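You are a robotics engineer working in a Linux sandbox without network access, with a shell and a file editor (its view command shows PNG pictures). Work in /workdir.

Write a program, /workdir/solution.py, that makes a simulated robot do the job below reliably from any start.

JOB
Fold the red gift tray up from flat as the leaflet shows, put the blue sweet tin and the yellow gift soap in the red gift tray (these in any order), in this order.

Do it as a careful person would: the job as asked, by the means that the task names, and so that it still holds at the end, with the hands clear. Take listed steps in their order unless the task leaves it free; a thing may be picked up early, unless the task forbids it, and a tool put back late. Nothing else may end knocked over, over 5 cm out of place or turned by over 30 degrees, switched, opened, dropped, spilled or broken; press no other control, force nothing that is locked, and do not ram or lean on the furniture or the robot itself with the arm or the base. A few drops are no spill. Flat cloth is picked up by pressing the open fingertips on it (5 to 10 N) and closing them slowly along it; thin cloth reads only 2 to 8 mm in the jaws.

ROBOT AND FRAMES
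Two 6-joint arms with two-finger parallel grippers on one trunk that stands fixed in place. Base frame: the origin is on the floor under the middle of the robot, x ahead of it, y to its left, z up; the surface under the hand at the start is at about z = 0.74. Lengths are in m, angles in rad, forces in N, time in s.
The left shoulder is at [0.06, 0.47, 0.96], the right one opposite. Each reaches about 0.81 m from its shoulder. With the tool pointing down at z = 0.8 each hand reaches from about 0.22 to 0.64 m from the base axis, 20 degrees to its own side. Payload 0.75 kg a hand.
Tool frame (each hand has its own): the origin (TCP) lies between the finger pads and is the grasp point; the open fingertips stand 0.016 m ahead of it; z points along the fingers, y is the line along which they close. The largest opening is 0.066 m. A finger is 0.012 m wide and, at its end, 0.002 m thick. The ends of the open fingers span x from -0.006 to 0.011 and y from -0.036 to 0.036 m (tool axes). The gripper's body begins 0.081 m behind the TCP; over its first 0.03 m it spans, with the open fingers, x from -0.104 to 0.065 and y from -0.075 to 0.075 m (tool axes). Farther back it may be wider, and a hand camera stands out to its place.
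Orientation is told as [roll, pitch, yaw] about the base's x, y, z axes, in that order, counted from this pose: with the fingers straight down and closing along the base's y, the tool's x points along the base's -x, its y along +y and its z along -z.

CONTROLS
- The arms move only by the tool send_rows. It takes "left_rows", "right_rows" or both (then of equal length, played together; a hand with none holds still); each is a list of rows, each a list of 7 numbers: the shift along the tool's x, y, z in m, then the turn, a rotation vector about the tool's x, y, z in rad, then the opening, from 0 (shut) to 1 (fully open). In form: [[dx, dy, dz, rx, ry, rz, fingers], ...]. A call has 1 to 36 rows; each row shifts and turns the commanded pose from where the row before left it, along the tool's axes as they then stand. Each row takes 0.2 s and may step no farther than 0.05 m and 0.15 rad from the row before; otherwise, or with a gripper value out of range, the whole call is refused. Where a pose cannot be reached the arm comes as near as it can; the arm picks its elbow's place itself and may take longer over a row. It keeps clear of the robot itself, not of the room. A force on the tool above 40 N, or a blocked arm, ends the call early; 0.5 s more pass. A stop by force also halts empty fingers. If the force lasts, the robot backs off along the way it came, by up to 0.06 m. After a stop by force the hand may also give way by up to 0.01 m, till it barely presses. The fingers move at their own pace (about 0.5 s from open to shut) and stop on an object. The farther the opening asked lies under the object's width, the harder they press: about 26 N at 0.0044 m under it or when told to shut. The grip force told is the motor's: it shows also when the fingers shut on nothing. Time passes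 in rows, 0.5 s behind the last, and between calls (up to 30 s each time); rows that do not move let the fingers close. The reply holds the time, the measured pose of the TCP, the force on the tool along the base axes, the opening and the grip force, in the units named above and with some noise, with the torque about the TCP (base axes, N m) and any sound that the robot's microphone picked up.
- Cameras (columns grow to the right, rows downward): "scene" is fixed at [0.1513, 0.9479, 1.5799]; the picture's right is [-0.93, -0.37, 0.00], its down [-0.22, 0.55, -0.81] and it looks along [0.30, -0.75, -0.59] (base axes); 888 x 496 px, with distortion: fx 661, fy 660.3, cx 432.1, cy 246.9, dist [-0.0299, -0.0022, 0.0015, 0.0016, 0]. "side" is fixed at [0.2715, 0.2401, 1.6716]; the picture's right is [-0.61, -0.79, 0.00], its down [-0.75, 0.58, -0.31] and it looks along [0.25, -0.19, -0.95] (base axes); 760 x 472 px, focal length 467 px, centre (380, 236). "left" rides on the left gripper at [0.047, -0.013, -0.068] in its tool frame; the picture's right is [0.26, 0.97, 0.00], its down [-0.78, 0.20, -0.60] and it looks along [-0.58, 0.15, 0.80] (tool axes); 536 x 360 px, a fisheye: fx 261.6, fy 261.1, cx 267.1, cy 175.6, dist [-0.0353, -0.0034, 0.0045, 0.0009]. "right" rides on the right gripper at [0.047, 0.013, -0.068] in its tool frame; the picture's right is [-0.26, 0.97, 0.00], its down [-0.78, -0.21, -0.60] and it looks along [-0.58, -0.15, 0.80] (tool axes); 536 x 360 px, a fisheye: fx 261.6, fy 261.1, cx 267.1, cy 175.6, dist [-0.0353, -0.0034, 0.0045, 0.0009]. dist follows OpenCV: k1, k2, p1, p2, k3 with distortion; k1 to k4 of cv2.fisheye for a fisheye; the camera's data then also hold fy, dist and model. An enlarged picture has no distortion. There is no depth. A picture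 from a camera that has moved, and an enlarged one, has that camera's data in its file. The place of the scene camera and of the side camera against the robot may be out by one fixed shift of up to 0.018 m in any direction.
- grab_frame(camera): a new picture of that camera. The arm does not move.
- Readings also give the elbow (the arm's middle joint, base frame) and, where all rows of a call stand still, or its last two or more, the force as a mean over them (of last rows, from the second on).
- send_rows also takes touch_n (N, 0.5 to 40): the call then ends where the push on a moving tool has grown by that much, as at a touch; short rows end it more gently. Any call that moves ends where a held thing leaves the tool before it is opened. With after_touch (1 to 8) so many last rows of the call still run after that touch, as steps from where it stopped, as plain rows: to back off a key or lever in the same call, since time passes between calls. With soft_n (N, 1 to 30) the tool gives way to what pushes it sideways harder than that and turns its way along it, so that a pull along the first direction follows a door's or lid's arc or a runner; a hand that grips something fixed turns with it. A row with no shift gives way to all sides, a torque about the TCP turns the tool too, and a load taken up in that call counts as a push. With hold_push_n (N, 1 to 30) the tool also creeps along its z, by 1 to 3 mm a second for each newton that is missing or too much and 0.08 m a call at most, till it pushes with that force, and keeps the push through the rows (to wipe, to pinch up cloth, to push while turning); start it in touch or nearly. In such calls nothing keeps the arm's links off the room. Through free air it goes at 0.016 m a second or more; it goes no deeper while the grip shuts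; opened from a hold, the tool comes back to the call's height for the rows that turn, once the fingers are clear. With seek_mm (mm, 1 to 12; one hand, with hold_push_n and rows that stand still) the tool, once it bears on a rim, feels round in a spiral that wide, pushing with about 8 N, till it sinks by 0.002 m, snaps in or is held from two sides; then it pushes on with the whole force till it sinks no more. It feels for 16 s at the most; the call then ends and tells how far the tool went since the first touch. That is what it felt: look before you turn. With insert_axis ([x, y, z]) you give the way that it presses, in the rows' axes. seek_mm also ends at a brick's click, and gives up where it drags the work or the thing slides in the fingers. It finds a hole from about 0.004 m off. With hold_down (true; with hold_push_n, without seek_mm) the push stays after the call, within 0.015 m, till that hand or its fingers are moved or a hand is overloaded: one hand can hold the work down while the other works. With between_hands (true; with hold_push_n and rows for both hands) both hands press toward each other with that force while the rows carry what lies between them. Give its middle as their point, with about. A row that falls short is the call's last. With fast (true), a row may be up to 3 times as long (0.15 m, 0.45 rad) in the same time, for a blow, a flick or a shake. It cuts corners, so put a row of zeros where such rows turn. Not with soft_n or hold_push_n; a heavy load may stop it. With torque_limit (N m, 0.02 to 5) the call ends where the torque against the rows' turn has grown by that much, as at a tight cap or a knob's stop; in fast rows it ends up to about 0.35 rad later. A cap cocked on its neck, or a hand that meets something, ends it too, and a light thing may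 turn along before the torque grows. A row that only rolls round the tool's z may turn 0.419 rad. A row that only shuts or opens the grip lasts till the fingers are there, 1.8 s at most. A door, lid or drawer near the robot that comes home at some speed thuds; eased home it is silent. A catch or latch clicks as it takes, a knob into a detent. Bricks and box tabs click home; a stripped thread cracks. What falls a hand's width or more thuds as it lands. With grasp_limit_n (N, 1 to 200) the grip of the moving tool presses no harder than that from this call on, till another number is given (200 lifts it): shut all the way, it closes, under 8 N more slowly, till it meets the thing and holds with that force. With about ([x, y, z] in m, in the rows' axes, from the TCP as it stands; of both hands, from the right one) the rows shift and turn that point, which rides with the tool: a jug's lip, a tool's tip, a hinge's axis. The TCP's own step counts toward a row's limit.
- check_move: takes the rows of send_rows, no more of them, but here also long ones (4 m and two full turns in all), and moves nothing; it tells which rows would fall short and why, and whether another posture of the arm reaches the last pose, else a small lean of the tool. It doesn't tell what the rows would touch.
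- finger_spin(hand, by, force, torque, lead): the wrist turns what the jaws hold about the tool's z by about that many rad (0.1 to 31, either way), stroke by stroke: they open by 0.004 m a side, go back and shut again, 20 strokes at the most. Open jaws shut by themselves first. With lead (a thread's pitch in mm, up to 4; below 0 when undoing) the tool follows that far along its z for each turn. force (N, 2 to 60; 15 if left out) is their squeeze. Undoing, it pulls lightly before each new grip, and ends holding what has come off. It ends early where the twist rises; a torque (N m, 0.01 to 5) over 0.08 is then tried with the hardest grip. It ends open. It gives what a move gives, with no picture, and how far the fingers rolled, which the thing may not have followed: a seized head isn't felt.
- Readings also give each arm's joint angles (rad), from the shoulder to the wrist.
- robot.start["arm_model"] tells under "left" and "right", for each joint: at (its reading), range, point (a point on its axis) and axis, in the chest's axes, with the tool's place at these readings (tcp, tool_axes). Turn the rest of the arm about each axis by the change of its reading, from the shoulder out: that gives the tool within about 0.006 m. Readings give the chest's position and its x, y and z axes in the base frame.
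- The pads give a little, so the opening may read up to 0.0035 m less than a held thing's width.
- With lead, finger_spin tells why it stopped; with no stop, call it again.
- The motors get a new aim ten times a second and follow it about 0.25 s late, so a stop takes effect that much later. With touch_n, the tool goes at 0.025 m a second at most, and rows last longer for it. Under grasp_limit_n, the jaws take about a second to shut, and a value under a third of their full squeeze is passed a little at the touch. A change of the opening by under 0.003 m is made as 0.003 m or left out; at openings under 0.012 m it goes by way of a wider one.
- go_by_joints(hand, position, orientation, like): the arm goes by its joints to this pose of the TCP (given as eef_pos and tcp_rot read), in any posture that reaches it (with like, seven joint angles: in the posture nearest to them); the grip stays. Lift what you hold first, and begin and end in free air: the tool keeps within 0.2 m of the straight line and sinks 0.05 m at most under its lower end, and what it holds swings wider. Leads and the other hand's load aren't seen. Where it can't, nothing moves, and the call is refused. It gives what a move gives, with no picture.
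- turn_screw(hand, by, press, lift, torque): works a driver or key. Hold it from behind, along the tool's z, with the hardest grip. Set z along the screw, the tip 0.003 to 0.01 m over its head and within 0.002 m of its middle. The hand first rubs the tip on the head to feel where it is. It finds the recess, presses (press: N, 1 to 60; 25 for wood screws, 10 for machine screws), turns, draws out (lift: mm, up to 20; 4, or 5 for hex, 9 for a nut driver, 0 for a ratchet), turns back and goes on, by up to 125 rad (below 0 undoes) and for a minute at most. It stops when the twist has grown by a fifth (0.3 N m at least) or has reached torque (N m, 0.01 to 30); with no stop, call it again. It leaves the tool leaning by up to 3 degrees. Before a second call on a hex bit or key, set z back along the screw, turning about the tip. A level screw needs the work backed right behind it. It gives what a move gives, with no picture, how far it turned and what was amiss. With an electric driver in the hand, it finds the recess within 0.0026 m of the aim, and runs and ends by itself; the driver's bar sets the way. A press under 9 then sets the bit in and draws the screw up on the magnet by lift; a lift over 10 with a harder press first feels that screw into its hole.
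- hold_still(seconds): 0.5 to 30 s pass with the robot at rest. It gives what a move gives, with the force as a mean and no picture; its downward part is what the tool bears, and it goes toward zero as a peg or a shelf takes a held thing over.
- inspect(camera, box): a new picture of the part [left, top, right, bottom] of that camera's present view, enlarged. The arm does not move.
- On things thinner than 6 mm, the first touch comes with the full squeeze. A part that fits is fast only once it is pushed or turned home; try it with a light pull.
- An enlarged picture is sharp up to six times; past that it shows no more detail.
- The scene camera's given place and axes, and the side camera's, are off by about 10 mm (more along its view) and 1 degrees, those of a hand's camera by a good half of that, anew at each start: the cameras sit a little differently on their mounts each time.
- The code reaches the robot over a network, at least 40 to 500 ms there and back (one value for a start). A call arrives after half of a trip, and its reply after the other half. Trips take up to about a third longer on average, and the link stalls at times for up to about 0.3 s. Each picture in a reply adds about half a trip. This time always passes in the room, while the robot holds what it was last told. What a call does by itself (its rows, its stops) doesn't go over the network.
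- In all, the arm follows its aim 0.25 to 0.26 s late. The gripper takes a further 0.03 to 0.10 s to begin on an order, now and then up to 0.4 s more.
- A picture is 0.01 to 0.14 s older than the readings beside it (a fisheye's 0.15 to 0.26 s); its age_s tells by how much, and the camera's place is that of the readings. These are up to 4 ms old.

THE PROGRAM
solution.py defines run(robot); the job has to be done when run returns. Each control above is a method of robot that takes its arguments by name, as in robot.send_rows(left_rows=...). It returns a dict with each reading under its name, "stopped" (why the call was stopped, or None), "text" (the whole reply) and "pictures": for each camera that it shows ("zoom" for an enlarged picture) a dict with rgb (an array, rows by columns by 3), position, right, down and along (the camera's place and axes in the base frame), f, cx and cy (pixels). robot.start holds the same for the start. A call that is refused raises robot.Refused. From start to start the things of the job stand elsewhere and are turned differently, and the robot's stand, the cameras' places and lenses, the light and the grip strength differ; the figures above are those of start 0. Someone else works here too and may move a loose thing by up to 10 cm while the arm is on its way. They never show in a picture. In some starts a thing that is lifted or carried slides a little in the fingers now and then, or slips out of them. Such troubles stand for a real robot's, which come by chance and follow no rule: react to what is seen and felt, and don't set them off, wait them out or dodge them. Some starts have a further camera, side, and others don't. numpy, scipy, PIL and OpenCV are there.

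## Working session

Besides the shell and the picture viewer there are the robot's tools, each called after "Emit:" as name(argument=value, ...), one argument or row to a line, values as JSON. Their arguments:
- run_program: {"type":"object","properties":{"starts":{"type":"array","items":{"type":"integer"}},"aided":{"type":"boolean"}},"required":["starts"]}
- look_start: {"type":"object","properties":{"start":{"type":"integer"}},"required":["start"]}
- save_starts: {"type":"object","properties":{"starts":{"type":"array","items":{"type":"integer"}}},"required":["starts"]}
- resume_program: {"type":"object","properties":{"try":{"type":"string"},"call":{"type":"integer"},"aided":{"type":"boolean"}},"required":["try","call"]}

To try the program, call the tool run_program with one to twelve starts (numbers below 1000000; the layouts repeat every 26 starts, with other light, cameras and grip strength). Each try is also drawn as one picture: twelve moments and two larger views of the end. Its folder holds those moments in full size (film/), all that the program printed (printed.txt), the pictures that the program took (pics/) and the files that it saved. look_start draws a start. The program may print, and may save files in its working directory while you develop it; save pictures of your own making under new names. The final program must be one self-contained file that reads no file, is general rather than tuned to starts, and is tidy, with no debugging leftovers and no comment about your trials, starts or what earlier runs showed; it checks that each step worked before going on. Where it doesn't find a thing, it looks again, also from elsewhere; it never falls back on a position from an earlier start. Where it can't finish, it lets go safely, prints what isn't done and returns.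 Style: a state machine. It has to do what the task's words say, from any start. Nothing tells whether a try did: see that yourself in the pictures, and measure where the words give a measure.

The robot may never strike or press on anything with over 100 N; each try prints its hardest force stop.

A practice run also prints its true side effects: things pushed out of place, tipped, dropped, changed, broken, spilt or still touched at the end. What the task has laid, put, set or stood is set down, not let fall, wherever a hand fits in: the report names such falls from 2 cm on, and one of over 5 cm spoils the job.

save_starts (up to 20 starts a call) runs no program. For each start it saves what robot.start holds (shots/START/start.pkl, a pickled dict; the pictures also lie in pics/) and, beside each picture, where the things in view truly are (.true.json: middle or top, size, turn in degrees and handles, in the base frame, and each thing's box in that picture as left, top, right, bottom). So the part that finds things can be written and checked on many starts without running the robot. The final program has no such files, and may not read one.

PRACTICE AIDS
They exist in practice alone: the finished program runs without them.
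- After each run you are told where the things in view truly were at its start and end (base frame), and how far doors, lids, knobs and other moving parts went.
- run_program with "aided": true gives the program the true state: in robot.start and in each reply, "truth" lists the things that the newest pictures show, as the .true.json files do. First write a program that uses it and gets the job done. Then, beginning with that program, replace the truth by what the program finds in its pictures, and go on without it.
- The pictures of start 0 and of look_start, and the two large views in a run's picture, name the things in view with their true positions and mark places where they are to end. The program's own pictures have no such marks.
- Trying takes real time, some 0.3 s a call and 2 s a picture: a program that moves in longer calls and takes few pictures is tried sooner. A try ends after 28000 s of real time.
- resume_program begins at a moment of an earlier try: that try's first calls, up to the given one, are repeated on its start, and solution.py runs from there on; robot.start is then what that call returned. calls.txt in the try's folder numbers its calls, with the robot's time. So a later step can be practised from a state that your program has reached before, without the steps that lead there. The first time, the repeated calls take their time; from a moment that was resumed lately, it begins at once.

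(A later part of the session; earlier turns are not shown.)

```bash
cd /workdir; cat src/b2_cal.py; sed -n 1,330p src/c_steps.py
```

```text
# --------------------------------------------------------------------------------- calibration

ARM_DOUBT = np.repeat([0.04, 0.04, 0.005, 0.005, 0.008], 3)     # as Arm.errors
CAMERA_NOISE = np.repeat([0.0008, 0.002], 3)                    # of one sighting: m, rad


def camera_change(before, after):
    return np.r_[after[0] - before[0], cv2.Rodrigues(after[1] @ before[1].T)[0].ravel()]


def fit_arms(arms, sightings, tray):
    """Each arm's errors and the blank's place that explain where the cameras saw it from."""
    middle = frame_of(tray).origin
    doubts = np.r_[ARM_DOUBT, ARM_DOUBT, 0.02, 0.02, 0.03]
    weights = [np.linalg.cholesky(np.linalg.inv(
        0.3 * np.linalg.inv(fit.certainty) + np.diag((CAMERA_NOISE / 2) ** 2))).T
        for _, _, _, fit in sightings]

    def unpack(values):
        values = values * doubts
        return {'left': values[:15], 'right': values[15:30]}, values[30:]

    def misses(values):
        errors, (x, y, yaw) = unpack(values)
        back, result = turned(-yaw * UP), []
        for (hand, q, view, fit), weight in zip(sightings, weights):
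            place, axes = arms[hand].true_camera(q, errors[hand])
            seen = middle + back @ (place - middle - (x, y, 0)), back @ axes
            result.append(weight @ (camera_change((view.place, view.axes), seen) - fit.nudges[0]))
        return np.concatenate(result + [values])

    solution = least_squares(misses, np.zeros(len(doubts)), loss='soft_l1', f_scale=2.5, max_nfev=25)
    errors, (x, y, yaw) = unpack(solution.x)
    tray = {**tray, 'x': tray['x'] + x, 'y': tray['y'] + y, 'yaw': tray['yaw'] + yaw}
    return errors, tray, np.sqrt(np.mean(solution.fun ** 2))


# ------------------------------------------------------------------------------- poses on the tray

GRASP = 0.026                               # how far from its crease a wall is gripped
HOLD_ANGLE = 88 * DEG
FULL_LEAN = 128 * DEG                       # as far as a hand can take a long wall
OVERFOLD = 147 * DEG                        # from here a long wall springs back to upright
WALL_TILT = 0.34                            # keeps two hands on one wall clear of each other
WALL_PLACE = {'far wall': Frame(0.375, 0, 0), 'near wall': Frame(0.425, 0, 0)}
WALL_HANDOVER = {'far wall': 68 * DEG, 'near wall': 58 * DEG}       # as low as the hand can lean
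WORK_X = 0.39


def across_wall(tray, hand, side, lean, tilt=0.0, flip=1):
    """Fingers that close across a long wall, leaning outward and tilted toward their shoulder.

    The hand's camera is toward the middle of the tray; with flip = -1 it is toward its end.
    """
    rot = pointing(-SIDE[hand] * np.sin(tilt) * tray.along - np.cos(tilt) * UP,
                   -flip * SIDE[hand] * tray.across)
    return turned(np.cross(UP, side * tray.across) * lean) @ rot


def on_wall(tray, hand, side, y, angle, tilt=0.0, flip=1, down=0.0):
    """Shut on a long wall that stands at the angle."""
    out, up = GRASP * polar(angle)
    return Pose(tray.at(side * (WALL_HINGE + out), y, CARD / 2 + up),
                across_wall(tray, hand, side, np.pi / 2 - angle, tilt, flip), 0.0, -down * UP)


def on_ear(tray, hand, side, wall_angle, angle, flip):
    """Shut on the ear at this hand's end of a long wall, from above."""
    up = side * tray.across * np.cos(wall_angle) + UP * np.sin(wall_angle)
    inward = -side * tray.across * np.sin(wall_angle) + UP * np.cos(wall_angle)
    rot = turned(np.cross(SIDE[hand] * tray.along, inward) * angle)
    hinge = tray.at(side * WALL_HINGE, SIDE[hand] * EAR_HINGE, CARD / 2)
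    return Pose(hinge + 0.028 * up + 0.036 * rot @ (SIDE[hand] * tray.along),
                pointing(-up, flip * rot @ inward))


def at_end(tray, hand, point, lean, width, inner=False, down=0.0):
    """Across this hand's end wall, with one finger at (distance from the middle, height)."""
    out = SIDE[hand] * tray.along
    return Pose(tray.at(0, SIDE[hand] * point[0], point[1]),
                pointing(-out * np.sin(lean) - UP * np.cos(lean), tray.along),
                width, -down * UP).by_finger(-out if inner else out)


def leaning_home(arm, point, lean, closing=None):
    """Fingers on a point, leaning toward their own shoulder."""
    away = unit((point - arm.shoulder) * (1, 1, 0))
    closing = SIDE[arm.hand] * -away if closing is None else closing
    return Pose(point, turned(np.cross(away, UP) * lean) @ pointing(-UP, closing))


def lookout(hand, x=0.30, y=0.25, z=0.93):
    """Out of the way, with the camera on the middle of the table."""
    tip = np.array([x, SIDE[hand] * y, z])
    sight = (np.array([0.42, 0, 0]) - tip) * (1, 1, 0)
    return Pose(tip, turned(UP * -SIDE[hand] * 0.25) @ pointing(-UP, np.cross(UP, sight)), OPEN)


def holds_card(arm, askew=False):
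    return 0.0005 < arm.width < (0.008 if askew else 0.004)


# ------------------------------------------------------------------------------------- the job

class Job:
    """The state machine. Each state is a method that returns the next state, or that and its arguments."""

    TRIES = {'calibrate': 4, 'survey': 150, 'drag_blank': 14, 'raise_wall': 10}

    def __init__(self, robot):
        self.body = Body(robot)
        self.arms = self.body.arms
        self.eyes = Eyes(self.body)
        self.tray = {'x': 0.45, 'y': 0.0, 'z': 0.0, 'yaw': 0.0, **dict.fromkeys(TRAY.creases, 0.0)}
        self.gifts = {TIN: None, SOAP: None}
        self.holder = None      # the hand on the near wall, and its place along the wall
        self.carrier = None     # the hand that has a gift
        self.grip_height = 0.0  # ... and how far over the gift's foot
        self.clicked = set()    # the ends whose tabs were heard to go home
        self.tries = Counter()
        self.state = ('calibrate',)

    def run(self):
        while self.state[0] != 'done':
            self.tries[self.state] += 1
            if self.tries[self.state] > self.TRIES.get(self.state[0], 6):
                return self.give_up()
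            self.step()
        print('The tray is folded, and the tin and the soap are in it.')

    def step(self):
        try:
            self.state = getattr(self, self.state[0])(*self.state[1:]) or ('survey',)
        except Trouble as trouble:
            print(f'{" ".join(self.state)}: {trouble}')
            self.let_go_safely()
            self.state = ('survey',) if self.eyes.calibrated else ('calibrate',)

    def give_up(self):
        self.let_go_safely()
        print(f'Gave up at "{" ".join(self.state)}". Not done:',
              ', '.join(' '.join(step) for step in self.open_steps()) or 'the last check')

    # ---- hands

    def park(self, hands=HANDS, **where):
        goals = {hand: lookout(hand, **where) for hand in hands}
        goals = {hand: goal for hand, goal in goals.items()
                 if norm(goal.tip - self.arms[hand].goal.tip) > 1e-6}
        if goals:
            self.body.fly(goals, 0.11)
        for hand in hands:
            if self.arms[hand].adrift:
                self.body.rejoin(hand)

    def let_go(self, hand, width=0.035):
        arm = self.arms[hand]
        self.body.move({hand: arm.goal.but(force=0.0)}, dwell=0)
        self.body.grip(hand, width)
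        self.body.rise([hand])
        if self.holder and self.holder[0] == hand:
            self.holder = None

    def free_hands(self):
        if self.holder:
            self.let_go(self.holder[0])
            self.look()

    def let_go_safely(self):
        """Sets down what the hands hold, opens them and draws them back the way they point."""
        def lower(hand, arm):
            floor = 0.012 if hand == self.carrier else GRASP
            drop = arm.goal.tip[2] - TABLE - floor
            if drop > 0.008 and (hand == self.carrier or holds_card(arm)):
                self.body.move({hand: arm.goal.but(-drop * UP)}, step=0.008, touch_n=12)

        def draw_back(hand, arm):
            back = arm.goal.rot[:, 2] * -0.05 * (arm.goal.tip[2] < TABLE + 0.08)
            self.body.grip(hand, min(OPEN, max(arm.width + 0.015, 0.03)))
            self.body.move({hand: arm.goal.but(back * (0.5, 0.5, 1))}, step=0.015)

        def straighten(hand, arm):
            self.body.move({hand: upright(above(arm.goal, 0.13).but(SIDE[hand] * 0.06 * LEFT))})

        for action in (lambda hand, arm: self.body.move({hand: arm.anchor().but(force=0.0)}),
                       lower, draw_back, lambda hand, arm: self.body.rise([hand], 0.09),
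                       straighten, lambda hand, arm: self.park([hand])):
            for hand, arm in sorted(self.arms.items(), key=lambda item: -item[1].pose.tip[2]):
                try:
                    action(hand, arm)
                except Trouble as trouble:
                    print(f'letting go with the {hand} hand: {trouble}')
        self.holder = self.carrier = None

    def best(self, hand, choices):
        """Of several lists of poses, the one with the most room around it."""
        margins = [self.body.margin(hand, poses) for poses in choices]
        if max(margins) < 0:
            raise Trouble(f'the {hand} hand has no room for this step')
        return int(np.argmax(margins))

    # ---- looking

    def look(self, **first):
        """Measures the tray and the gifts; where the tray is not found, again from elsewhere."""
        for where in (first, {'x': 0.40, 'y': 0.30, 'z': 1.0}, {'x': 0.30, 'y': 0.18, 'z': 1.04}):
            free = [hand for hand in HANDS if not self.holder or hand != self.holder[0]]
            self.park(free, **where)
            views = [self.eyes.view(camera) for camera in ['scene'] + free]
            fit = self.eyes.find_tray(views, self.tray, self.known_creases())
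            if fit:
                self.tray = fit.state
                self.gifts = {name: self.locate(name, views) for name in self.gifts}
                return frame_of(self.tray)
            if self.holder:
                self.let_go(self.holder[0])
        raise Trouble('the tray is not to be seen')

    def known_creases(self):
        """The creases that a hand or the tabs hold at a right angle, and ears behind a raised end."""
        return ['near wall'] * bool(self.holder) + [
            crease for crease, hand in product(TRAY.creases, HANDS) if hand in crease
            and (hand in self.clicked or crease.endswith('ear') and self.end_is_raised(hand))]

    def locate(self, name, views):
        """Where a gift is: in the folded tray, on the table, or, if hidden, where it was seen."""
        last = self.gifts[name]
        if all(map(self.end_is_locked, HANDS)):
            inside = self.eyes.find_inside(name, views[1:], frame_of(self.tray))
            if inside:
                return inside
        return self.eyes.find_gift(name, views, last) or (None if self.in_tray(last) else last)

    def sighting_poses(self, hand, count=9):
        """Poses that show the blank to the hand's camera and tell the most about the arm's errors."""
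        arm, middle = self.arms[hand], frame_of(self.tray).origin
        random, choices = np.random.default_rng(self.tries[self.state]), []
        for _ in range(6000):
            tip = random.uniform((0.3, -0.05, 0.81), (0.5, 0.25, 0.92)) * (1, SIDE[hand], 1)
            rot = turned([*random.uniform(-0.6, 0.6, 2), 0]) @ turned(UP * random.uniform(-3.2, 3.2))
            pose = Pose(tip, rot @ FINGERS_DOWN, OPEN)
            sight = unit(middle - tip - pose.rot @ (arm.camera_place - TIP))
            if (sight @ pose.rot @ arm.camera_axes[:, 2] > 0.92 and room_gap(pose) > 0.07
                    and self.body.margin(hand, [pose, above(pose, 0.12)]) >= 0.025):
                q = arm.joints_for(pose)
                slopes = np.stack([camera_change(arm.true_camera(q), arm.true_camera(q, arm.errors + e))
                                   for e in np.diag(ARM_DOUBT) * 1e-3], 1) * 1e3 / CAMERA_NOISE[:, None]
                choices.append((q[5], pose, slopes.T @ slopes))
                if len(choices) == 70:
                    break
        certainty, chosen = np.eye(len(ARM_DOUBT)), []
        while choices and len(chosen) < count:
            gains = [np.linalg.slogdet(certainty + choice[2])[1] for choice in choices]
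            chosen.append(choices.pop(int(np.argmax(gains))))
            certainty = certainty + chosen[-1][2]
        return [pose for _, pose, _ in sorted(chosen, key=lambda choice: choice[0])]

    def calibrate(self):
        """Learns the errors of the arms and the cameras, with the flat blank as the gauge."""
        self.park(**({'x': 0.33, 'y': 0.36, 'z': 0.95} if self.tries[self.state] % 2 else {'z': 1.0}))
        views = [self.eyes.view(camera) for camera in ('scene', *HANDS)]
        rough = [TRAY.search([view], self.tray, np.arange(-85, 90, 3) * DEG) for view in views]
        fits = [TRAY.fit([view], state, {'x': 0.02, 'y': 0.02, 'yaw': 0.05})
                for view, state in zip(views, rough)]
        found = [fit.state for fit in fits if fit.good >= 50 and fit.share > 0.8]
        if not found:
            raise Trouble('the blank is not to be seen')
        self.tray, sightings = found[0], []
        for hand in HANDS:
            for pose in self.sighting_poses(hand) + [lookout(hand)]:
                try:
                    self.body.fly({hand: pose}, 0.12)
                except Trouble:
                    self.park([hand])
                    continue
                view = self.eyes.view(hand)
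                fit = TRAY.fit([view], self.tray, {}, search=54)
                if fit.good >= 40 and fit.share > 0.8:
                    sightings.append((hand, self.arms[hand].q, view, fit))
        if min(sum(s[0] == hand for s in sightings) for hand in HANDS) < 7:
            raise Trouble('the blank was seen too seldom')
        errors, self.tray, misfit = fit_arms(self.arms, sightings, self.tray)
        if misfit > 2.5:
            raise Trouble('the sightings of the blank do not agree')
        for hand, arm in self.arms.items():
            arm.errors = errors[hand]
            arm.goal = arm.true_pose(arm.q_goal).but(width=arm.goal.width)
        self.eyes.scene_nudge = TRAY.fit(views[:1], self.tray, {}, search=36).nudges[0]
        self.eyes.calibrated = True

    # ---- deciding

    def open_steps(self):
        """What is still to do, in the leaflet's order."""
        tray, steps = self.tray, []
        for wall in WALL_PLACE:
            mendable = tray['near wall'] < 45 * DEG and self.tries['raise_wall', wall] < 7
            if tray[wall] < (80 if wall == 'far wall' and mendable else 62) * DEG:
                steps.append(('raise_wall', wall))
        for hand, wall in product(('right', 'left'), WALLS):
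            if tray[f'{wall} {hand} ear'] < 62 * DEG and not self.end_is_raised(hand):
                steps.append(('fold_ear', hand, wall))
        for hand in HANDS:
            if not self.end_is_raised(hand):
                steps.append(('raise_end', hand))
            if not self.end_is_locked(hand):
                steps.append(('roll_end', hand))
            elif hand not in self.clicked and self.tries['press_rim', hand] < 2:
                steps.append(('press_rim', hand))
        return steps + [('put_in', name) for name, gift in self.gifts.items() if not self.in_tray(gift)]

    def end_is_raised(self, hand):
        return self.tray[f'{hand} outer'] > 22 * DEG

    def end_is_locked(self, hand):
        """Only the tabs in their slots keep an end wall upright and its inner wall down."""
        return (self.tray[f'{hand} outer'] > 80 * DEG
                and self.tray[f'{hand} top'] + self.tray[f'{hand} inner'] > 120 * DEG)

    def in_tray(self, gift):
        return bool(gift) and np.all(
            np.abs(frame_of(self.tray).local(frame_of(gift).origin)[:2]) < (0.052, 0.082))

    def survey(self):
        tray = self.look()
        steps = self.open_steps()
        if not steps:
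            return ('done',)
        if steps[0][0] != 'put_in':
            for name, gift in self.gifts.items():
                if gift and in_the_way(gift):
                    return 'set_aside', name
        if steps[0][0] == 'raise_wall':
            place = WALL_PLACE[steps[0][1]]
            slack = (0.014, 0.03, 0.1) if self.tray[steps[0][1]] < 45 * DEG else (0.07, 0.05, 0.3)
            if np.any(np.abs([*place.local(tray.origin)[:2], tray.yaw]) > slack):
                return 'drag_blank', steps[0][1]
        return steps[0]

    # ---- the long walls

    def drag_blank(self, wall):
        """Two fingertips press on the blank and slide it to where both hands reach the wall."""
        self.free_hands()
        start, end, press = frame_of(self.tray), WALL_PLACE[wall], 12
        paths = {}
        for hand, arm in self.arms.items():
            choices = [[leaning_home(arm, start.blend(end, share).at(x, SIDE[hand] * y, CARD), lean)
                        for share in np.linspace(0, 1, 5)]
                       for y, x, lean in product((0.18, 0.14, 0.10, 0.06), (0, -0.05, 0.05), (0.3, 0.55))]
            choices = [poses for poses in choices if poses[0].tip[0] > 0.32
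                       and self.body.margin(hand, poses, lookout(OTHER[hand], y=0.4)) > 0.008]
            if not choices:
                raise Trouble(f'the {hand} hand cannot reach the blank')
            paths[hand] = choices[0]
        self.body.fly({hand: path[0].but(UP * 0.02) for hand, path in paths.items()})
        self.body.move({hand: path[0].but(force=-press * UP) for hand, path in paths.items()}, step=0.005)
        for hand, path in paths.items():
            offset = self.arms[hand].anchor().tip - path[0].tip
            pull = 0.3 * press * unit(path[-1].tip - path[0].tip)
            paths[hand] = [pose.but(offset, force=pull - press * UP) for pose in path]
        self.body.move(paths, step=0.012, unstick=False)
        self.body.creep({hand: path[-1] for hand, path in paths.items()}, 0.025, 0.004)
        for arm in self.arms.values():
            arm.anchor()
        self.body.rise(HANDS)
        self.tray.update(x=end.origin[0], y=end.origin[1], yaw=end.yaw)
```

```bash
cd /workdir; sed -n 330,690p src/c_steps.py; cat src/d_run.py
```

```text
        self.tray.update(x=end.origin[0], y=end.origin[1], yaw=end.yaw)

    def raise_wall(self, wall):
        """Tips a long wall up, grips it by its faces and holds it well past upright."""
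        self.free_hands()
        body, tray, side = self.body, frame_of(self.tray), WALLS[wall]

        def clamp(tray, angle, down=4):
            return on_wall(tray, 'left', side, 0.07, angle, WALL_TILT, -1, down)

        angle = max(self.tray[wall], WALL_HANDOVER[wall])
        if self.tray[wall] < 45 * DEG:
            tray = self.pinch_up(wall, tray)
            body.move({'left': clamp(tray, angle, 0).but(width=0.045)}, step=0.008, turn=0.07)
        else:
            body.fly({'left': clamp(tray, angle, 0).but(width=0.05)}, 0.09)
        body.grip('left', 0)
        self.arms['right'].anchor()
        self.let_go('right', OPEN)
        if not holds_card(self.arms['left'], askew=True):
            raise Trouble('the wall is not in the fingers')
        self.park(['right'])
        place = WALL_PLACE['near wall'] if wall == 'far wall' else Frame(WORK_X, 0, 0)
        body.move({'left': [clamp(tray, a) for a in np.linspace(angle, np.pi / 2, 3)]
                   + [clamp(place, np.pi / 2, 2)]
                   + [clamp(place, a) for a in np.linspace(np.pi / 2, FULL_LEAN, 4)[1:]]}, turn=0.07)
        if not holds_card(self.arms['left']):
            raise Trouble('the wall slipped out')
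        body.wait(8 if wall == 'far wall' else 14)
        body.move({'left': [clamp(place, a, 2) for a in np.linspace(FULL_LEAN, HOLD_ANGLE, 4)[1:]]},
                  turn=0.07)
        if wall == 'far wall':
            self.overfold(place)
        else:
            self.let_go('left')
        self.tray.update({'x': place.origin[0], 'y': 0.0, 'yaw': 0.0, wall: 80 * DEG})

    def overfold(self, tray):
        """One finger pins the base while the other pushes the far wall further than a grip can.

        No hand is free for this wall later on, and its ears fit under the ends only if it is upright.
        """
        body, arm, out = self.body, self.arms['left'], tray.across

        def pinning(pin, wall_angle, width, press):
            rot = across_wall(tray, 'left', 1, np.pi / 2 - wall_angle, WALL_TILT, -1)
            return {'left': Pose(pin, rot, width, -press * UP).by_finger(-out)}

        foot = arm.pose.tip - (arm.pose.tip[2] - TABLE - 0.003) * UP - 0.001 * out
        body.grip('left', OPEN)
        body.move(pinning(foot - 0.044 * out + 0.015 * UP, np.pi / 2, OPEN, 0), step=0.006, dwell=0)
        body.move(pinning(foot - 0.044 * out, np.pi / 2, OPEN, 7), step=0.004)
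        pin = arm.anchor().finger(-out)
        width = ((foot - pin) @ out - 0.003) * np.sin(OVERFOLD) / np.cos(OVERFOLD - FULL_LEAN)
        body.move(pinning(pin, FULL_LEAN, OPEN, 16), turn=0.05, dwell=0, rest=False)
        body.move(pinning(pin, FULL_LEAN, width, 16), step=0.002)
        body.wait(14)
        body.move(pinning(pin, FULL_LEAN, OPEN, 12), step=0.004)
        body.rise(['left'])

    def pinch_up(self, wall, tray):
        """Each hand pins the base with one finger and pinches the wall's edge with the other.

        The flat edge gives too little hold for more than a few degrees, so the left hand only
        lifts it into the right one's pinch, which then sweeps it up. Returns the tray's place.
        """
        body, arms, angle = self.body, self.arms, max(self.tray[wall], 0)
        side, out, level = WALLS[wall], WALLS[wall] * tray.across, CARD / OPEN

        def pose(hand, point, lean, force=0.0, finger=out, width=OPEN):
            rot = across_wall(tray, hand, side, lean, WALL_TILT, -1)
            return Pose(point, rot, width, force).by_finger(finger)

        def sweep(hand, leans, force, turn):
            body.move({hand: [pose(hand, pins[hand], lean, force, -out, 0.061).but(width=0.04)
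                              for lean in leans]}, turn=turn, dwell=0, rest=False)

        press = -17 * UP
        reach = WALL_HINGE + WALL * np.cos(angle) + 0.004
        spots = {hand: pose(hand, tray.at(side * reach, SIDE[hand] * 0.078, 0.002), 0.08)
                 for hand in HANDS}
        body.fly({hand: spot.but(UP * 0.025) for hand, spot in spots.items()}, 0.08)
        body.land(spots, out)
        feet = {hand: arms[hand].anchor().finger(out) for hand in HANDS}
        body.move({hand: pose(hand, feet[hand], level, -16 * UP) for hand in HANDS}, turn=0.015)
        pins = {hand: arms[hand].goal.finger(-out) for hand in HANDS}
        if angle < 9 * DEG:
            body.grip('left', 0.04, 10)
            sweep('left', [level - 0.02], press, 0.004)
            sweep('left', [-0.085], press, 0.012)
        body.move({'right': pose('right', pins['right'], 0, press, -out)}, turn=0.01, rest=False)
        body.grip('right', 0.04, 10)
        body.move({'left': arms['left'].anchor().but(force=-3 * UP)}, dwell=0)
        body.move({'left': arms['left'].goal.but(UP * 0.008, force=0.0, width=OPEN)}, step=0.002)
        turn = 0.74 * max(0, WALL_HANDOVER[wall] - 0.05 - angle)
        if wall == 'far wall':      # leaning away from the robot, the pin slips sooner
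            press = -20 * UP - 5 * out
        sweep('right', np.linspace(0, -turn / 2, 5), press, 0.022)
        sweep('right', np.linspace(-turn / 2, -turn, 5)[1:], press * 0.9, 0.022)
        pin = tray.local(arms['right'].pose.finger(-out))[0]
        hinge = pin + side * np.clip(arms['right'].width - 0.047, 0.002, 0.009)
        return Frame(*tray.at(hinge - side * WALL_HINGE, 0, 0)[:2], tray.yaw)

    def hold(self, hand, place):
        """Grips the near wall on the hand's side, slides the tray to the place, and looks again."""
        body = self.body
        if self.holder and self.holder[0] != hand:
            self.free_hands()
        tray = frame_of(self.tray)
        if not self.holder:
            cramped = self.end_is_raised(hand) and not self.end_is_locked(hand)
            self.holder = hand, SIDE[hand] * (0.035 if cramped else 0.055)
            stands = np.clip(self.tray['near wall'], 60 * DEG, HOLD_ANGLE)
            body.fly({hand: self.holding(tray, stands, 0).but(width=0.04)}, 0.09)
            body.grip(hand, 0)
        if not holds_card(self.arms[hand]):
            raise Trouble('the near wall is not in the fingers')
        if norm(place.origin - tray.origin) < 0.015 and abs(place.yaw - tray.yaw) < 0.07:
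            place = tray
        body.move({hand: [self.holding(tray.blend(place, share), down=1) for share in (0, 0.5, 1)]
                   + [self.holding(place)]}, step=0.012, turn=0.06)
        if place is tray:
            return tray
        self.tray.update(x=place.origin[0], y=place.origin[1], yaw=place.yaw)
        tray = self.look()
        if not self.holder:
            raise Trouble('the tray had to be let go')
        return tray

    def holding(self, tray, angle=HOLD_ANGLE, down=6):
        hand, y = self.holder
        return on_wall(tray, hand, -1, y, angle, 0.3, 1, down)

    # ---- the ears and the ends

    def fold_ear(self, hand, wall):
        body, ear = self.body, f'{wall} {hand} ear'
        tray = self.hold(OTHER[hand], Frame(WORK_X, SIDE[hand] * 0.04, 0))
        stands = HOLD_ANGLE if wall == 'near wall' else np.clip(self.tray[wall], 1.3, HOLD_ANGLE)
        sweeps = [[on_ear(tray, hand, WALLS[wall], stands, angle, flip)
                   for angle in np.linspace(self.tray[ear], 150 * DEG, 9)] for flip in (1, -1)]
        choice = self.best(hand, sweeps)
        body.fly({hand: sweeps[choice][0].but(width=0.04)}, 0.09)
        body.grip(hand, 0)
        if not holds_card(self.arms[hand]):
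            raise Trouble('the ear is not in the fingers')
        body.move({hand: sweeps[choice]}, turn=0.14)
        body.wait(12)
        body.move({hand: [on_ear(tray, hand, WALLS[wall], stands, angle * DEG, (1, -1)[choice])
                          for angle in (130, 110, 88)]}, turn=0.14)
        self.let_go(hand, 0.028)
        self.tray[ear] = 86 * DEG

    def raise_end(self, hand):
        """With the tray lifted, one finger goes under the end flap and stands it up."""
        body, holder = self.body, OTHER[hand]
        tray = self.hold(holder, Frame(WORK_X, SIDE[hand] * 0.02, 0))

        def under(angle, reach=0.082):
            return at_end(tray, hand, (END_HINGE, 0) + reach * polar(angle * DEG), 0.8, OPEN)

        body.fly({hand: at_end(tray, hand, (FLAP_EDGE + 0.025, 0.012), 0.8, OPEN)}, 0.09)
        lifted = self.holding(tray, 76 * DEG, 0).but(UP * 0.042)
        body.move({holder: lifted}, step=0.01)
        body.creep({holder: lifted}, 0.025, 0.006, UP)
        body.move({hand: under(8)}, step=0.01)
        body.move({holder: self.holding(tray, down=12)}, step=0.01)
        body.move({hand: [under(angle) for angle in (15, 30, 45, 60, 75, 88)]}, step=0.012)
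        body.wait(10)
        body.move({hand: [under(70), under(50), under(35), under(35, 0.15)]})
        self.tray[f'{hand} outer'] = 45 * DEG

    def roll_end(self, hand):
        """One finger backs the end wall; the other rolls the inner wall over and seats its tabs."""
        body, holder = self.body, OTHER[hand]
        tray = self.hold(holder, Frame(WORK_X, SIDE[hand] * 0.02, 0))
        outer = self.tray[f'{hand} outer']
        inner = outer + self.tray[f'{hand} top'] + self.tray[f'{hand} inner']

        def rolling(outer, inner):
            rim = (END_HINGE, 0) + 0.054 * polar(outer)
            roller = (rim + np.interp(inner / DEG, (170, 250), (0.04, 0.034)) * polar(inner)
                      + 0.003 * polar(inner - np.pi / 2))
            span = roller - (rim - 0.032 * polar(outer) + 0.001 * polar(outer - np.pi / 2))
            return at_end(tray, hand, roller, min(np.arctan2(span[1], -span[0]), 58 * DEG),
                          min(norm(span), OPEN, roller[1] - 0.002), inner=True)

        def astride(height, lean, width, down=0):
            return at_end(tray, hand, (END_HINGE + 0.001, height), lean, width, down=down)

        body.clicks = 0
        body.move({holder: self.holding(tray, down=12)})
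        body.fly({hand: rolling(outer, inner).but(SIDE[hand] * 0.035 * tray.along)}, 0.09)
        stages = [(70, 85)] + [(90, angle) for angle in (115, 140, 165, 190, 210, 230)]
        body.move({hand: [rolling(outer, inner)] + [rolling(a * DEG, b * DEG) for a, b in stages
                                                    if b * DEG > inner + 0.1]}, step=0.006, turn=0.05)
        body.move({hand: [astride(0.018, 0, 0.028), astride(0.006, 0, 0.028),
                          astride(0.018, -0.1, 0.028)]}, step=0.004)
        for width in (0.018, 0.012):
            body.move({hand: astride(0.018, -0.1, width)}, step=0.002)
        for squeeze in (4, 7, 10):
            body.move({hand: astride(0.022, -0.05, 0.007).but(width=0.012)}, step=0.002)
            body.grip(hand, 0, 16)
            body.grip(hand, 0, squeeze)
            for down in (0, squeeze + 4):
                if not body.clicks:
                    body.move({hand: astride(0.009, -0.05, 0.007, down).but(width=0)}, step=0.002)
            body.move({hand: self.arms[hand].anchor().but(force=0.0)})
            if body.clicks:
                break
            body.grip(hand, 0.012)
        self.let_go(hand, 0.03)
        self.tray.update(end_state(hand, *(LOCKED if body.clicks else SPRUNG)))
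        if body.clicks:
            self.clicked.add(hand)
        else:
            self.look(x=0.37, y=0.15, z=0.94)

    def press_rim(self, hand):
        """An end wall that stands but has not clicked is pressed home from above."""
        body = self.body
        tray = self.hold(OTHER[hand], Frame(WORK_X, SIDE[hand] * 0.02, 0))
        on_rim = at_end(tray, hand, (END_HINGE - 0.003, WALL + 0.002), 0, 0)
        on_rim = on_rim.but(rot=pointing(-UP, SIDE[hand] * -tray.across))
        body.clicks = 0
        body.fly({hand: on_rim.but(UP * 0.015)})
        body.creep({hand: on_rim.but(UP * 0.015)}, 0.008)
        for press in (8, 14, 20):
            if not body.clicks:
                body.move({hand: self.arms[hand].goal.but(tip=on_rim.tip, force=-press * UP)}, step=0.004)
        body.rise([hand])
        if body.clicks:
            self.clicked.add(hand)

    # ---- the gifts

    def grasping(self, hand, name):
        """The open hand around a gift, leaning toward its shoulder no more than it has to."""
        arm, place = self.arms[hand], frame_of(self.gifts[name])
        away = place.origin - arm.shoulder
        closing = place.along if name == SOAP else np.cross(UP, away)
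        for lean in np.arange(0, 0.75, 0.1):
            poses = [leaning_home(arm, place.origin, lean, way * closing) for way in (1, -1)]
            for pose in sorted(poses, key=lambda pose: pose.rot[:, 0] @ away):
                pose = pose.but(UP * max(0.012, 0.005 + abs(pose.rot[2, 1]) * OPEN / 2), width=OPEN)
                if self.body.margin(hand, [above(drawn_back(pose), 0.1), pose]) > 0.016:
                    return pose
        raise Trouble(f'the {name} is out of reach')

    def seek_gift(self, name):
        """Looks down on the table from one place after another until the gift shows."""
        for hand, (x, y) in product(HANDS, ((0.3, 0.3), (0.48, 0.3), (0.4, 0.05))):
            self.body.fly({hand: Pose(np.array([x, SIDE[hand] * y, 0.97]), FINGERS_DOWN, OPEN)})
            self.gifts[name] = self.locate(name, [self.eyes.view(c) for c in ('scene', hand)])
            self.park([hand])
            if self.gifts[name]:
                return
        raise Trouble(f'the {name} is not to be seen')

    def pick_up(self, name):
        """Hovers over the gift until it shows where it was aimed at, and grips it."""
        body, hand = self.body, 'left' if self.gifts[name]['y'] > 0 else 'right'
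        for attempt in range(5):
            aimed = self.grasping(hand, name)
            body.fly({hand: drawn_back(aimed)}, 0.075 if attempt else 0.1)
            view, last = self.eyes.view(hand), self.gifts[name]
            self.gifts[name] = (name == TIN and self.eyes.find_lid(view, last)
                                or self.eyes.find_gift(name, [view], last))
            if not self.gifts[name]:
                raise Trouble(f'the {name} is no longer where it was')
            pose = self.grasping(hand, name)
            if attempt and norm(pose.tip - aimed.tip) < 0.006 and np.trace(pose.rot.T @ aimed.rot) > 2.97:
                break
        else:
            raise Trouble(f'the {name} does not stay in one place')
        body.move({hand: drawn_back(pose, 0.04)}, step=0.01)
        body.creep({hand: drawn_back(pose, 0.04)}, 0.008)
        body.move({hand: pose}, step=0.007)
        body.grip(hand, 0.02, 12)
        body.wait(0.5)
        if not holds_gift(self.arms[hand]):
            raise Trouble(f'the {name} is not in the fingers')
        self.carrier, self.grip_height = hand, self.arms[hand].anchor().tip[2] - TABLE
        return hand

    def bring(self, hand, name, place, closings, height):
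        """Takes the held gift, level as it stood, over the place. Returns the pose down there."""
        arm = self.arms[hand]
        lean = turned(LEFT * pitch_of(arm.goal))
        goals = [arm.goal.but(tip=place + UP * self.grip_height, rot=pointing(-UP, closing) @ lean)
                 for closing in closings]
        goals.sort(key=lambda goal: -np.trace(goal.rot.T @ arm.goal.rot))
        goal = goals[self.best(hand, [[above(goal, height), goal] for goal in goals])]
        self.gifts[name] = None
        self.body.fly({hand: above(goal, height)}, height)
        if not holds_gift(arm):
            self.carrier = None
            raise Trouble(f'the {name} slipped out')
        return goal

    def set_down(self, hand, name, goal):
        self.body.move({hand: goal.but(force=-3 * UP)}, step=0.008)
        self.gifts[name] = {'x': goal.tip[0], 'y': goal.tip[1], 'z': 0.0,
                            'yaw': np.arctan2(-goal.rot[0, 1], goal.rot[1, 1])}
        self.arms[hand].anchor()
        self.let_go(hand, OPEN)
        self.carrier = None

    def set_aside(self, name):
        """Moves a gift to a free spot at the side that an upright hand can reach."""
        self.free_hands()
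        hand, edges = self.pick_up(name), cKDTree(TRAY.marks(TRAY.corners(self.tray)))
        others = [frame_of(state).origin for key, state in self.gifts.items() if state and key != name]
        spots = [np.array([x, SIDE[hand] * y, TABLE])
                 for x, y in ((0.52, 0.335), (0.56, 0.335), (0.50, 0.34), (0.60, 0.335), (0.47, 0.33))]
        spot = max(spots, key=lambda spot: min(0.05, edges.query(spot)[0],
                                               *[norm(spot - other) - 0.05 for other in others]))
        flat = max(self.tray[crease] for crease in TRAY.creases) < 10 * DEG
        self.set_down(hand, name, self.bring(hand, name, spot, (LEFT, -LEFT), 0.035 if flat else 0.085))

    def put_in(self, name):
        self.free_hands()
        if not self.gifts[name]:
            return self.seek_gift(name)
        if abs(pitch_of(self.grasping('left' if self.gifts[name]['y'] > 0 else 'right', name))) > 0.25:
            return 'set_aside', name
        hand, tray = self.pick_up(name), frame_of(self.tray)
        taken = [tray.local(frame_of(state).origin)[1] for key, state in self.gifts.items()
                 if key != name and self.in_tray(state)]
        y = 0.047 * (-np.sign(taken[0]) if taken else SIDE[hand])
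        for _ in range(4):
            goal = self.bring(hand, name, tray.at(0, y, CARD), (tray.across, -tray.across), 0.085)
            fit = self.eyes.find_tray([self.eyes.view(c) for c in ('scene', *HANDS)], self.tray,
                                      self.known_creases())
            if not fit:
                raise Trouble('the tray is not to be seen')
            self.tray.update({key: fit.state[key] for key in ('x', 'y', 'yaw')})
            tray = frame_of(self.tray)
            if norm((tray.at(0, y, 0) - goal.tip)[:2]) < 0.008:
                return self.set_down(hand, name, goal)
        raise Trouble('the tray does not stay in one place')


def drawn_back(pose, distance=0.075):
    return pose.but(-distance * pose.rot[:, 2])


def pitch_of(pose):
    """How far the hand leans about the line along which its fingers close."""
    return np.arctan2(pose.rot[2, 0], -pose.rot[2, 2])


def holds_gift(arm):
    return 0.026 < arm.width < 0.063


def in_the_way(gift):
    x, y = gift['x'], abs(gift['y'])
    return not (y > 0.30 and x > 0.46 or x > 0.63 or y > 0.43)


def run(robot):
    Job(robot).run()
```

```bash
cd /workdir; cat src/dev.py; cat src/build.sh; cat src/tv4.py; cat src/ed.py; cat st; cat lg; ls runs | tail -30
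```

```text
# ======== development harness ========
import pickle, builtins, io, os, traceback, time
np.set_printoptions(precision=3, suppress=True, linewidth=200)
_log=open('log.txt','w'); DEV={'n':0,'truth':[],'S':{},'t':0,'pic':0}
def print(*a): builtins.print(*a,file=_log,flush=True)
_call=Body.call
def call(self,control,**k):
    r=_call(self,control,**k); DEV['n']+=1; DEV['t']=r.get('time_s',DEV['t'])
    if 'left_eef_pos' in r: DEV['last']={a:v for a,v in r.items() if a not in('pictures','truth')}
    if r.get('truth'): DEV['truth']=list({x['name']:x for x in DEV['truth']+r['truth']}.values())
    STD=('time_s','left_','right_','left joints allow','right joints allow','chest ','stops so far')
    ex=[l for l in r['text'].split('\n') if l and not l.startswith(STD)]
    if ex and control!='grab_frame': print('   EXTRA',DEV['n'],[('LOST' if 'held thing' in x and 'click' not in x else x[:150]) for x in ex])
    return r
Body.call=call
def true_tray():
    t=[x for x in DEV['truth'] if x['name']=='red gift tray']
    if not t: return None
    t=t[0]; a=np.radians(t['yaw']); fl=np.sin(a)<0; S=dict(x=t['centre'][0],y=t['centre'][1],z=t['centre'][2]-0.741,yaw=a%np.pi-np.pi/2,tilt=t['tilt'])
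    for x in DEV['truth']:
        if 'now' in x and 'tray' in x['name']:
            mp={'left':'left' if fl else 'right','right':'right' if fl else 'left','front':'near wall' if fl else 'far wall','back':'far wall' if fl else 'near wall'}
            w=[mp.get(k,k) for k in x['name'].split()[3:] if k!='wall']
            S[f'{w[1]} {w[0]} ear' if w[-1]=='ear' else ' '.join(w)]=x['now']*DEG
    return S
AB={'near wall':'N','far wall':'F','near wall left ear':'LN','far wall left ear':'LF','near wall right ear':'RN','far wall right ear':'RF',**{f'{h} {p}':h[0].upper()+p[0] for h in HANDS for p in('outer','top','inner')}}
def brief(S): return f"({S['x']*1000:.0f},{S['y']*1000:.0f},{S['yaw']/DEG:.0f}"+(f" z{S['z']*1000:.0f}/{S['tilt']}" if S.get('tilt',0)>0 or S['z']>0.0015 else '')+') '+' '.join(f'{a}{S[k]/DEG:.0f}' for k,a in AB.items() if abs(S.get(k,0))>2.5*DEG)
def tag(): return f"[{DEV['n']} {DEV['t']:.0f}s]"
_move=Body.move; _grip=Body.grip
def trace(self,hands,what):
    f=sys._getframe(2)
    while f.f_code.co_name in('fly','creep','rise','park','let_go','<lambda>','land','sweep'): what=f.f_code.co_name; f=f.f_back
    S=true_tray(); T=frame_of(S or DEV['job'].tray); v=lambda x,k=1000:','.join(f'{c*k:.0f}' for c in x)
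    o=f"  .{DEV['n']} {f.f_code.co_name}:{f.f_lineno} {what} {brief(S) if S else ''}"
    for h in hands:
        a=self.arms[h]; o+=f" |{h[0]} {v(T.local(a.pose.tip))} e{v((a.pose.tip-a.goal.tip)@T.axes)} F{v(DEV['last'][h+'_contact_force']@T.axes,1)} w{a.width*1000:.1f}"
    s={h:a.solid(a.pose,a.q) for h,a in self.arms.items()}; g=arm_gap(s['left'],s['right'])
    print(o+(f' GAP{g*1000:.0f}' if g<0.015 else ''))
import sys
def move(self,paths,*a,**k):
    try: _move(self,paths,*a,**k)
    finally: trace(self,list(paths),'')
def grip(self,hand,*a,**k):
    r=_grip(self,hand,*a,**k); trace(self,[hand],'grip'); return r
Body.move=move; Body.grip=grip
_ft=Eyes.find_tray
def find_tray(views,expected,held):
    t=time.process_time(); f=_ft(views,expected,held); S=true_tray(); DEV['pic']+=1
    print(tag(),'SEEN',f'{brief(f.state)} g{f.good} {f.share:.2f}' if f else None,' TRUE',brief(S) if S else '')
    pickle.dump(([({**v.lens,'rgb':cv2.imencode('.png',v.lens['rgb'])[1]},v.place,v.axes,v.doubt,np.vstack([a.bulk() for a in DEV['job'].arms.values()]).astype(np.float32)) for v in views],{**expected,'held':held},f and f.state,S,DEV['truth']),open(f"look{DEV['n']:04d}.pkl",'wb'))
    return f
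Eyes.find_tray=staticmethod(find_tray)
_fg=Eyes.find_gift
def find_gift(name,views,last=None):
    s=_fg(name,views,last); t=[x for x in DEV['truth'] if x['name']==name]
    e=np.array([s['x'],s['y']])-t[0]['centre'][:2] if s and t else None
    close=sys._getframe(1).f_code.co_name!='locate'
    if close: pickle.dump(([({**v.lens,'rgb':cv2.imencode('.png',v.lens['rgb'])[1]},v.place,v.axes,v.doubt,np.vstack([a.bulk() for a in DEV['job'].arms.values()]).astype(np.float32)) for v in views],last,s,name,DEV['truth']),open(f"gift{DEV['n']:04d}.pkl",'wb'))
    if close or (e is not None and norm(e)>0.025) or not s: print('   gift',name[:4],s and f"{s['x']:.3f} {s['y']:.3f}",'err',e is not None and (e*1000).round())
    return s
Eyes.find_gift=staticmethod(find_gift)
_fl=Eyes.find_lid
def find_lid(view,last):
    s=_fl(view,last); t=[x for x in DEV['truth'] if x['name']==TIN]
    print('   gift lid',s and f"{s['x']:.3f} {s['y']:.3f}",'err',s and t and ((np.array([s['x'],s['y']])-t[0]['centre'][:2])*1000).round()); return s
Eyes.find_lid=staticmethod(find_lid)
_fa=fit_arms
def fit_arms(arms,sightings,tray):
    e,t,m=_fa(arms,sightings,tray); print('CAL',len(sightings),f'misfit {m:.2f}',*[f"{h[0]} {(e[h][:6]/DEG).round(1)} {(e[h][6:12]*1000).round()}" for h in HANDS]); return e,t,m
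class _P(pickle.Pickler):
    def persistent_id(self,o):
        if o is DEV['robot']: return 'robot'
        if isinstance(o,type) and o.__name__ in('Job','Body','Arm','Eyes','Pose','Frame'): return o.__name__
class _U(pickle.Unpickler):
    def persistent_load(self,k): return DEV['robot'] if k=='robot' else globals()[k]
class _Stop(Exception): pass
_step=Job.step
def step(self):
    b=io.BytesIO(); _P(b).dump((self,DEV['truth'],DEV.get('last'))); DEV['S'][DEV['n']]=b.getvalue(); pickle.dump(DEV['S'],open('states.pkl','wb'))
    if self.state[0]!='survey': print(tag(),'STATE',*self.state)
    if STOP(self): raise _Stop
    _step(self)
Job.step=step
def run(robot):
    DEV['robot']=robot
    try:
        if RESUME:
            best=None
            for name,n in (RESUME if isinstance(RESUME,list) else [RESUME]):
                S={k:v for k,v in pickle.load(open(f'/workdir/runs/{name}/states.pkl','rb')).items() if k<=n}; got=_U(io.BytesIO(S[n])).load()
                d=sum(norm(np.subtract(robot.start[h+'_eef_pos'],got[0].arms[h].read[0])) for h in HANDS)+1e-3*abs(robot.start['time_s']-got[2]['time_s'])
                if not best or d<best[0]: best=d,S,n,got,name
            _,DEV['S'],DEV['n'],(job,DEV['truth'],DEV['last']),name=best; job.tries[job.state]-=1; print('RESUMED',name,DEV['n'])
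            pickle.dump(pickle.load(open(f'/workdir/runs/{name}/start.pkl','rb')),open('start.pkl','wb'))
        else:
            pickle.dump(robot.start,open('start.pkl','wb')); DEV['truth']=robot.start.get('truth',[]); job=Job(robot)
        DEV['job']=job; job.run()
    except _Stop: print('stopped')
    except Exception: print(traceback.format_exc()[-900:])
    S=true_tray(); print(tag(),'END',brief(S) if S else '')
Body.clicks=0
RESUME=None; STOP=lambda job:False
#!/bin/bash
# usage: build.sh final | build.sh 'python lines for the dev harness'
cd /workdir/src
if [ "$1" = final ]; then cat a_arm.py b_vision.py b2_cal.py c_steps.py d_run.py > ../solution.py
else cat a_arm.py b_vision.py b2_cal.py c_steps.py d_run.py dev.py > ../solution.py; echo "$1" >> ../solution.py; fi
python -m py_compile ../solution.py && rm -rf ../__pycache__
import sys,pickle,glob,io,os
exec(''.join(open(f).read() for f in('a_arm.py','b_vision.py','b2_cal.py','c_steps.py')))
exec('\n'.join(l for l in open('dev.py').read().split('\n') if l.startswith(('AB=','def brief'))))
class U(pickle.Unpickler):
    def persistent_load(s,k): return globals().get(k)
def load(f):
    vs,exp,st,S,tr=pickle.load(open(f,'rb'))
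    if len(vs[0])==4:
        s=pickle.load(open(os.path.dirname(f)+'/states.pkl','rb')); n=int(f[-8:-4])
        if n not in s: return None
        b=np.vstack([a.bulk() for a in U(io.BytesIO(s[n])).load()[0].arms.values()]); vs=[(*v,b) for v in vs]
    return [View({**l,'rgb':cv2.imdecode(l['rgb'],1)},*r) for l,*r in vs],exp,st,S,tr
def draw(views,st,out='/workdir/pics/a.png',col='red',size=330):
    rows=[]
    for v in views:
        c=TRAY.corners(st); px=v.project(c); m=(px.min(0)+px.max(0))/2; h=np.ptp(px,axis=0).max()/2+25; k=size/2/h
        M=np.array([[k,0,-k*(m[0]-h)],[0,k,-k*(m[1]-h)]])
        a=cv2.warpAffine(v.lens['rgb'],M,(size,size),flags=cv2.INTER_CUBIC); e=cv2.warpAffine(((v.colour(col)[1]+1)*127).astype(np.uint8),M,(size,size)); e=np.dstack([e]*3)
        for l in TRAY.loops: cv2.polylines(e,[((px[l]-m+h)*k).astype(np.int32)],True,(0,160,255),1)
        rows.append(np.vstack([a,e]))
    cv2.imwrite(out,np.hstack(rows)[...,::-1])
def prep(exp,S):
    h=exp.pop('held',False)
    if isinstance(h,list): return exp,h
    up=['near wall']*bool(h)
    for hand in HANDS:
        if S and S.get(f'{hand} top',0)>86*DEG and S.get(f'{hand} outer',0)>86*DEG: up+=[c for c in TRAY.creases if hand in c]
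        elif exp[f'{hand} inner']>20*DEG: exp.update(end_state(hand,*SPRUNG))
    return exp,up
def one(f):
    r=load(f)
    if not r: return
    views,exp,st,S,tr=r; fit=Eyes.find_tray(views,*prep(exp,S))
    if not fit: return f[8:]+' NONE'
    if not S: return f"{f[8:]} {brief(fit.state)} g{fit.good} {fit.share:.2f}"
    bad={AB[k]:round((fit.state[k]-S.get(k,0))/DEG) for k in AB if abs(fit.state[k]-S.get(k,0))>7.5*DEG}
    return f"{f[8:-4]} {bad} g{fit.good} {fit.share:.2f}" if bad or fit.share<0.9 else ''
if __name__=='__main__':
    if len(sys.argv)==2:
        views,exp,st,S,tr=load(sys.argv[1]); st=Eyes.find_tray(views,*prep(exp,S)).state; draw(views,st); print(brief(exp),'|',brief(st),'|',S and brief(S))
    else:
        import multiprocessing as mp; cv2.setNumThreads(1)
        r=[x for x in mp.Pool().map(one,sys.argv[1:]) if x is not None]; print(len(r)); print('\n'.join(x for x in r if x))
class Ed:
    def __init__(s,f): s.f='/workdir/src/'+f; s.s=open(s.f).read()
    def sub(s,a,b):
        assert s.s.count(a)==1,(a,s.s.count(a)); s.s=s.s.replace(a,b); open(s.f,'w').write(s.s)
    def between(s,a,b,new):
        assert s.s.count(a)==1,(a,s.s.count(a)); i=s.s.index(a); j=s.s.index(b,i); s.s=s.s[:i]+new+s.s[j:]; open(s.f,'w').write(s.s)
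A,V,C,D=Ed('a_arm.py'),Ed('b_vision.py'),Ed('c_steps.py'),Ed('dev.py')
#!/bin/bash
# st RUNPREFIX: compact summary of all starts of a run
for d in /workdir/runs/$1*; do echo "== $(basename $d)"; python - $d <<'P'
import sys,re
o=[]
for l in open(sys.argv[1]+'/log.txt'):
    l=l.rstrip()
    m=re.match(r'\[(\d+) (\d+)s\] STATE (.*)',l)
    if m: o.append(m[1]+':'+''.join(w[0] if i else w.split('_')[0][:5]+'_'+w.split('_')[-1][0]+'.' for i,w in enumerate(m[3].split())))
    elif l.startswith(('  .','   gift','CAL','RESUMED')) or 'SEEN' in l and 'None' not in l or "['LOST']" in l: pass
    elif l.startswith('   EXTRA'): o.append('\n  !'+re.sub(r'the force on the tool |\(the readings.*|; the commanded.*','',l[9:])[:110]+'\n')
    else: o.append('\n  >'+re.sub(r'\(the readings.*|; the commanded.*','',l)[:150]+'\n')
print(re.sub(r'\n\s*\n','\n',' '.join(o)).rstrip())
P
done
#!/bin/bash
# lg RUN [from to]: state lines, or the trace between two call numbers
f=/workdir/runs/$1/log.txt; [ -f $f ] || f=$(ls -d /workdir/runs/$1*|tail -1)/log.txt
if [ -z "$2" ]; then grep -v '^  \.' $f | grep -v '^   gift' | sed 's/ g[0-9]* / /; s/left hand/L/; s/right hand/R/' | cut -c1-${W:-140}
else awk -v a=$2 -v b=$3 '/^  \./{n=substr($1,2)+0; on=(n>=a&&n<=b)} on' $f | sed 's/^  \.//; s/  */ /g; s/-0\([, ]\)/0\1/g' | cut -c1-${W:-170}; fi
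068_start8
069_start16
069_start17
069_start2
069_start8
070_start10
070_start17
070_start2
070_start3
070_start4
070_start5
070_start6
070_start8
071_start10
071_start17
071_start2
071_start8
072_start17
073_start10
073_start17
073_start2
073_start8
074_start11
074_start12
074_start13
074_start14
074_start2
074_start3
074_start7
074_start9
```

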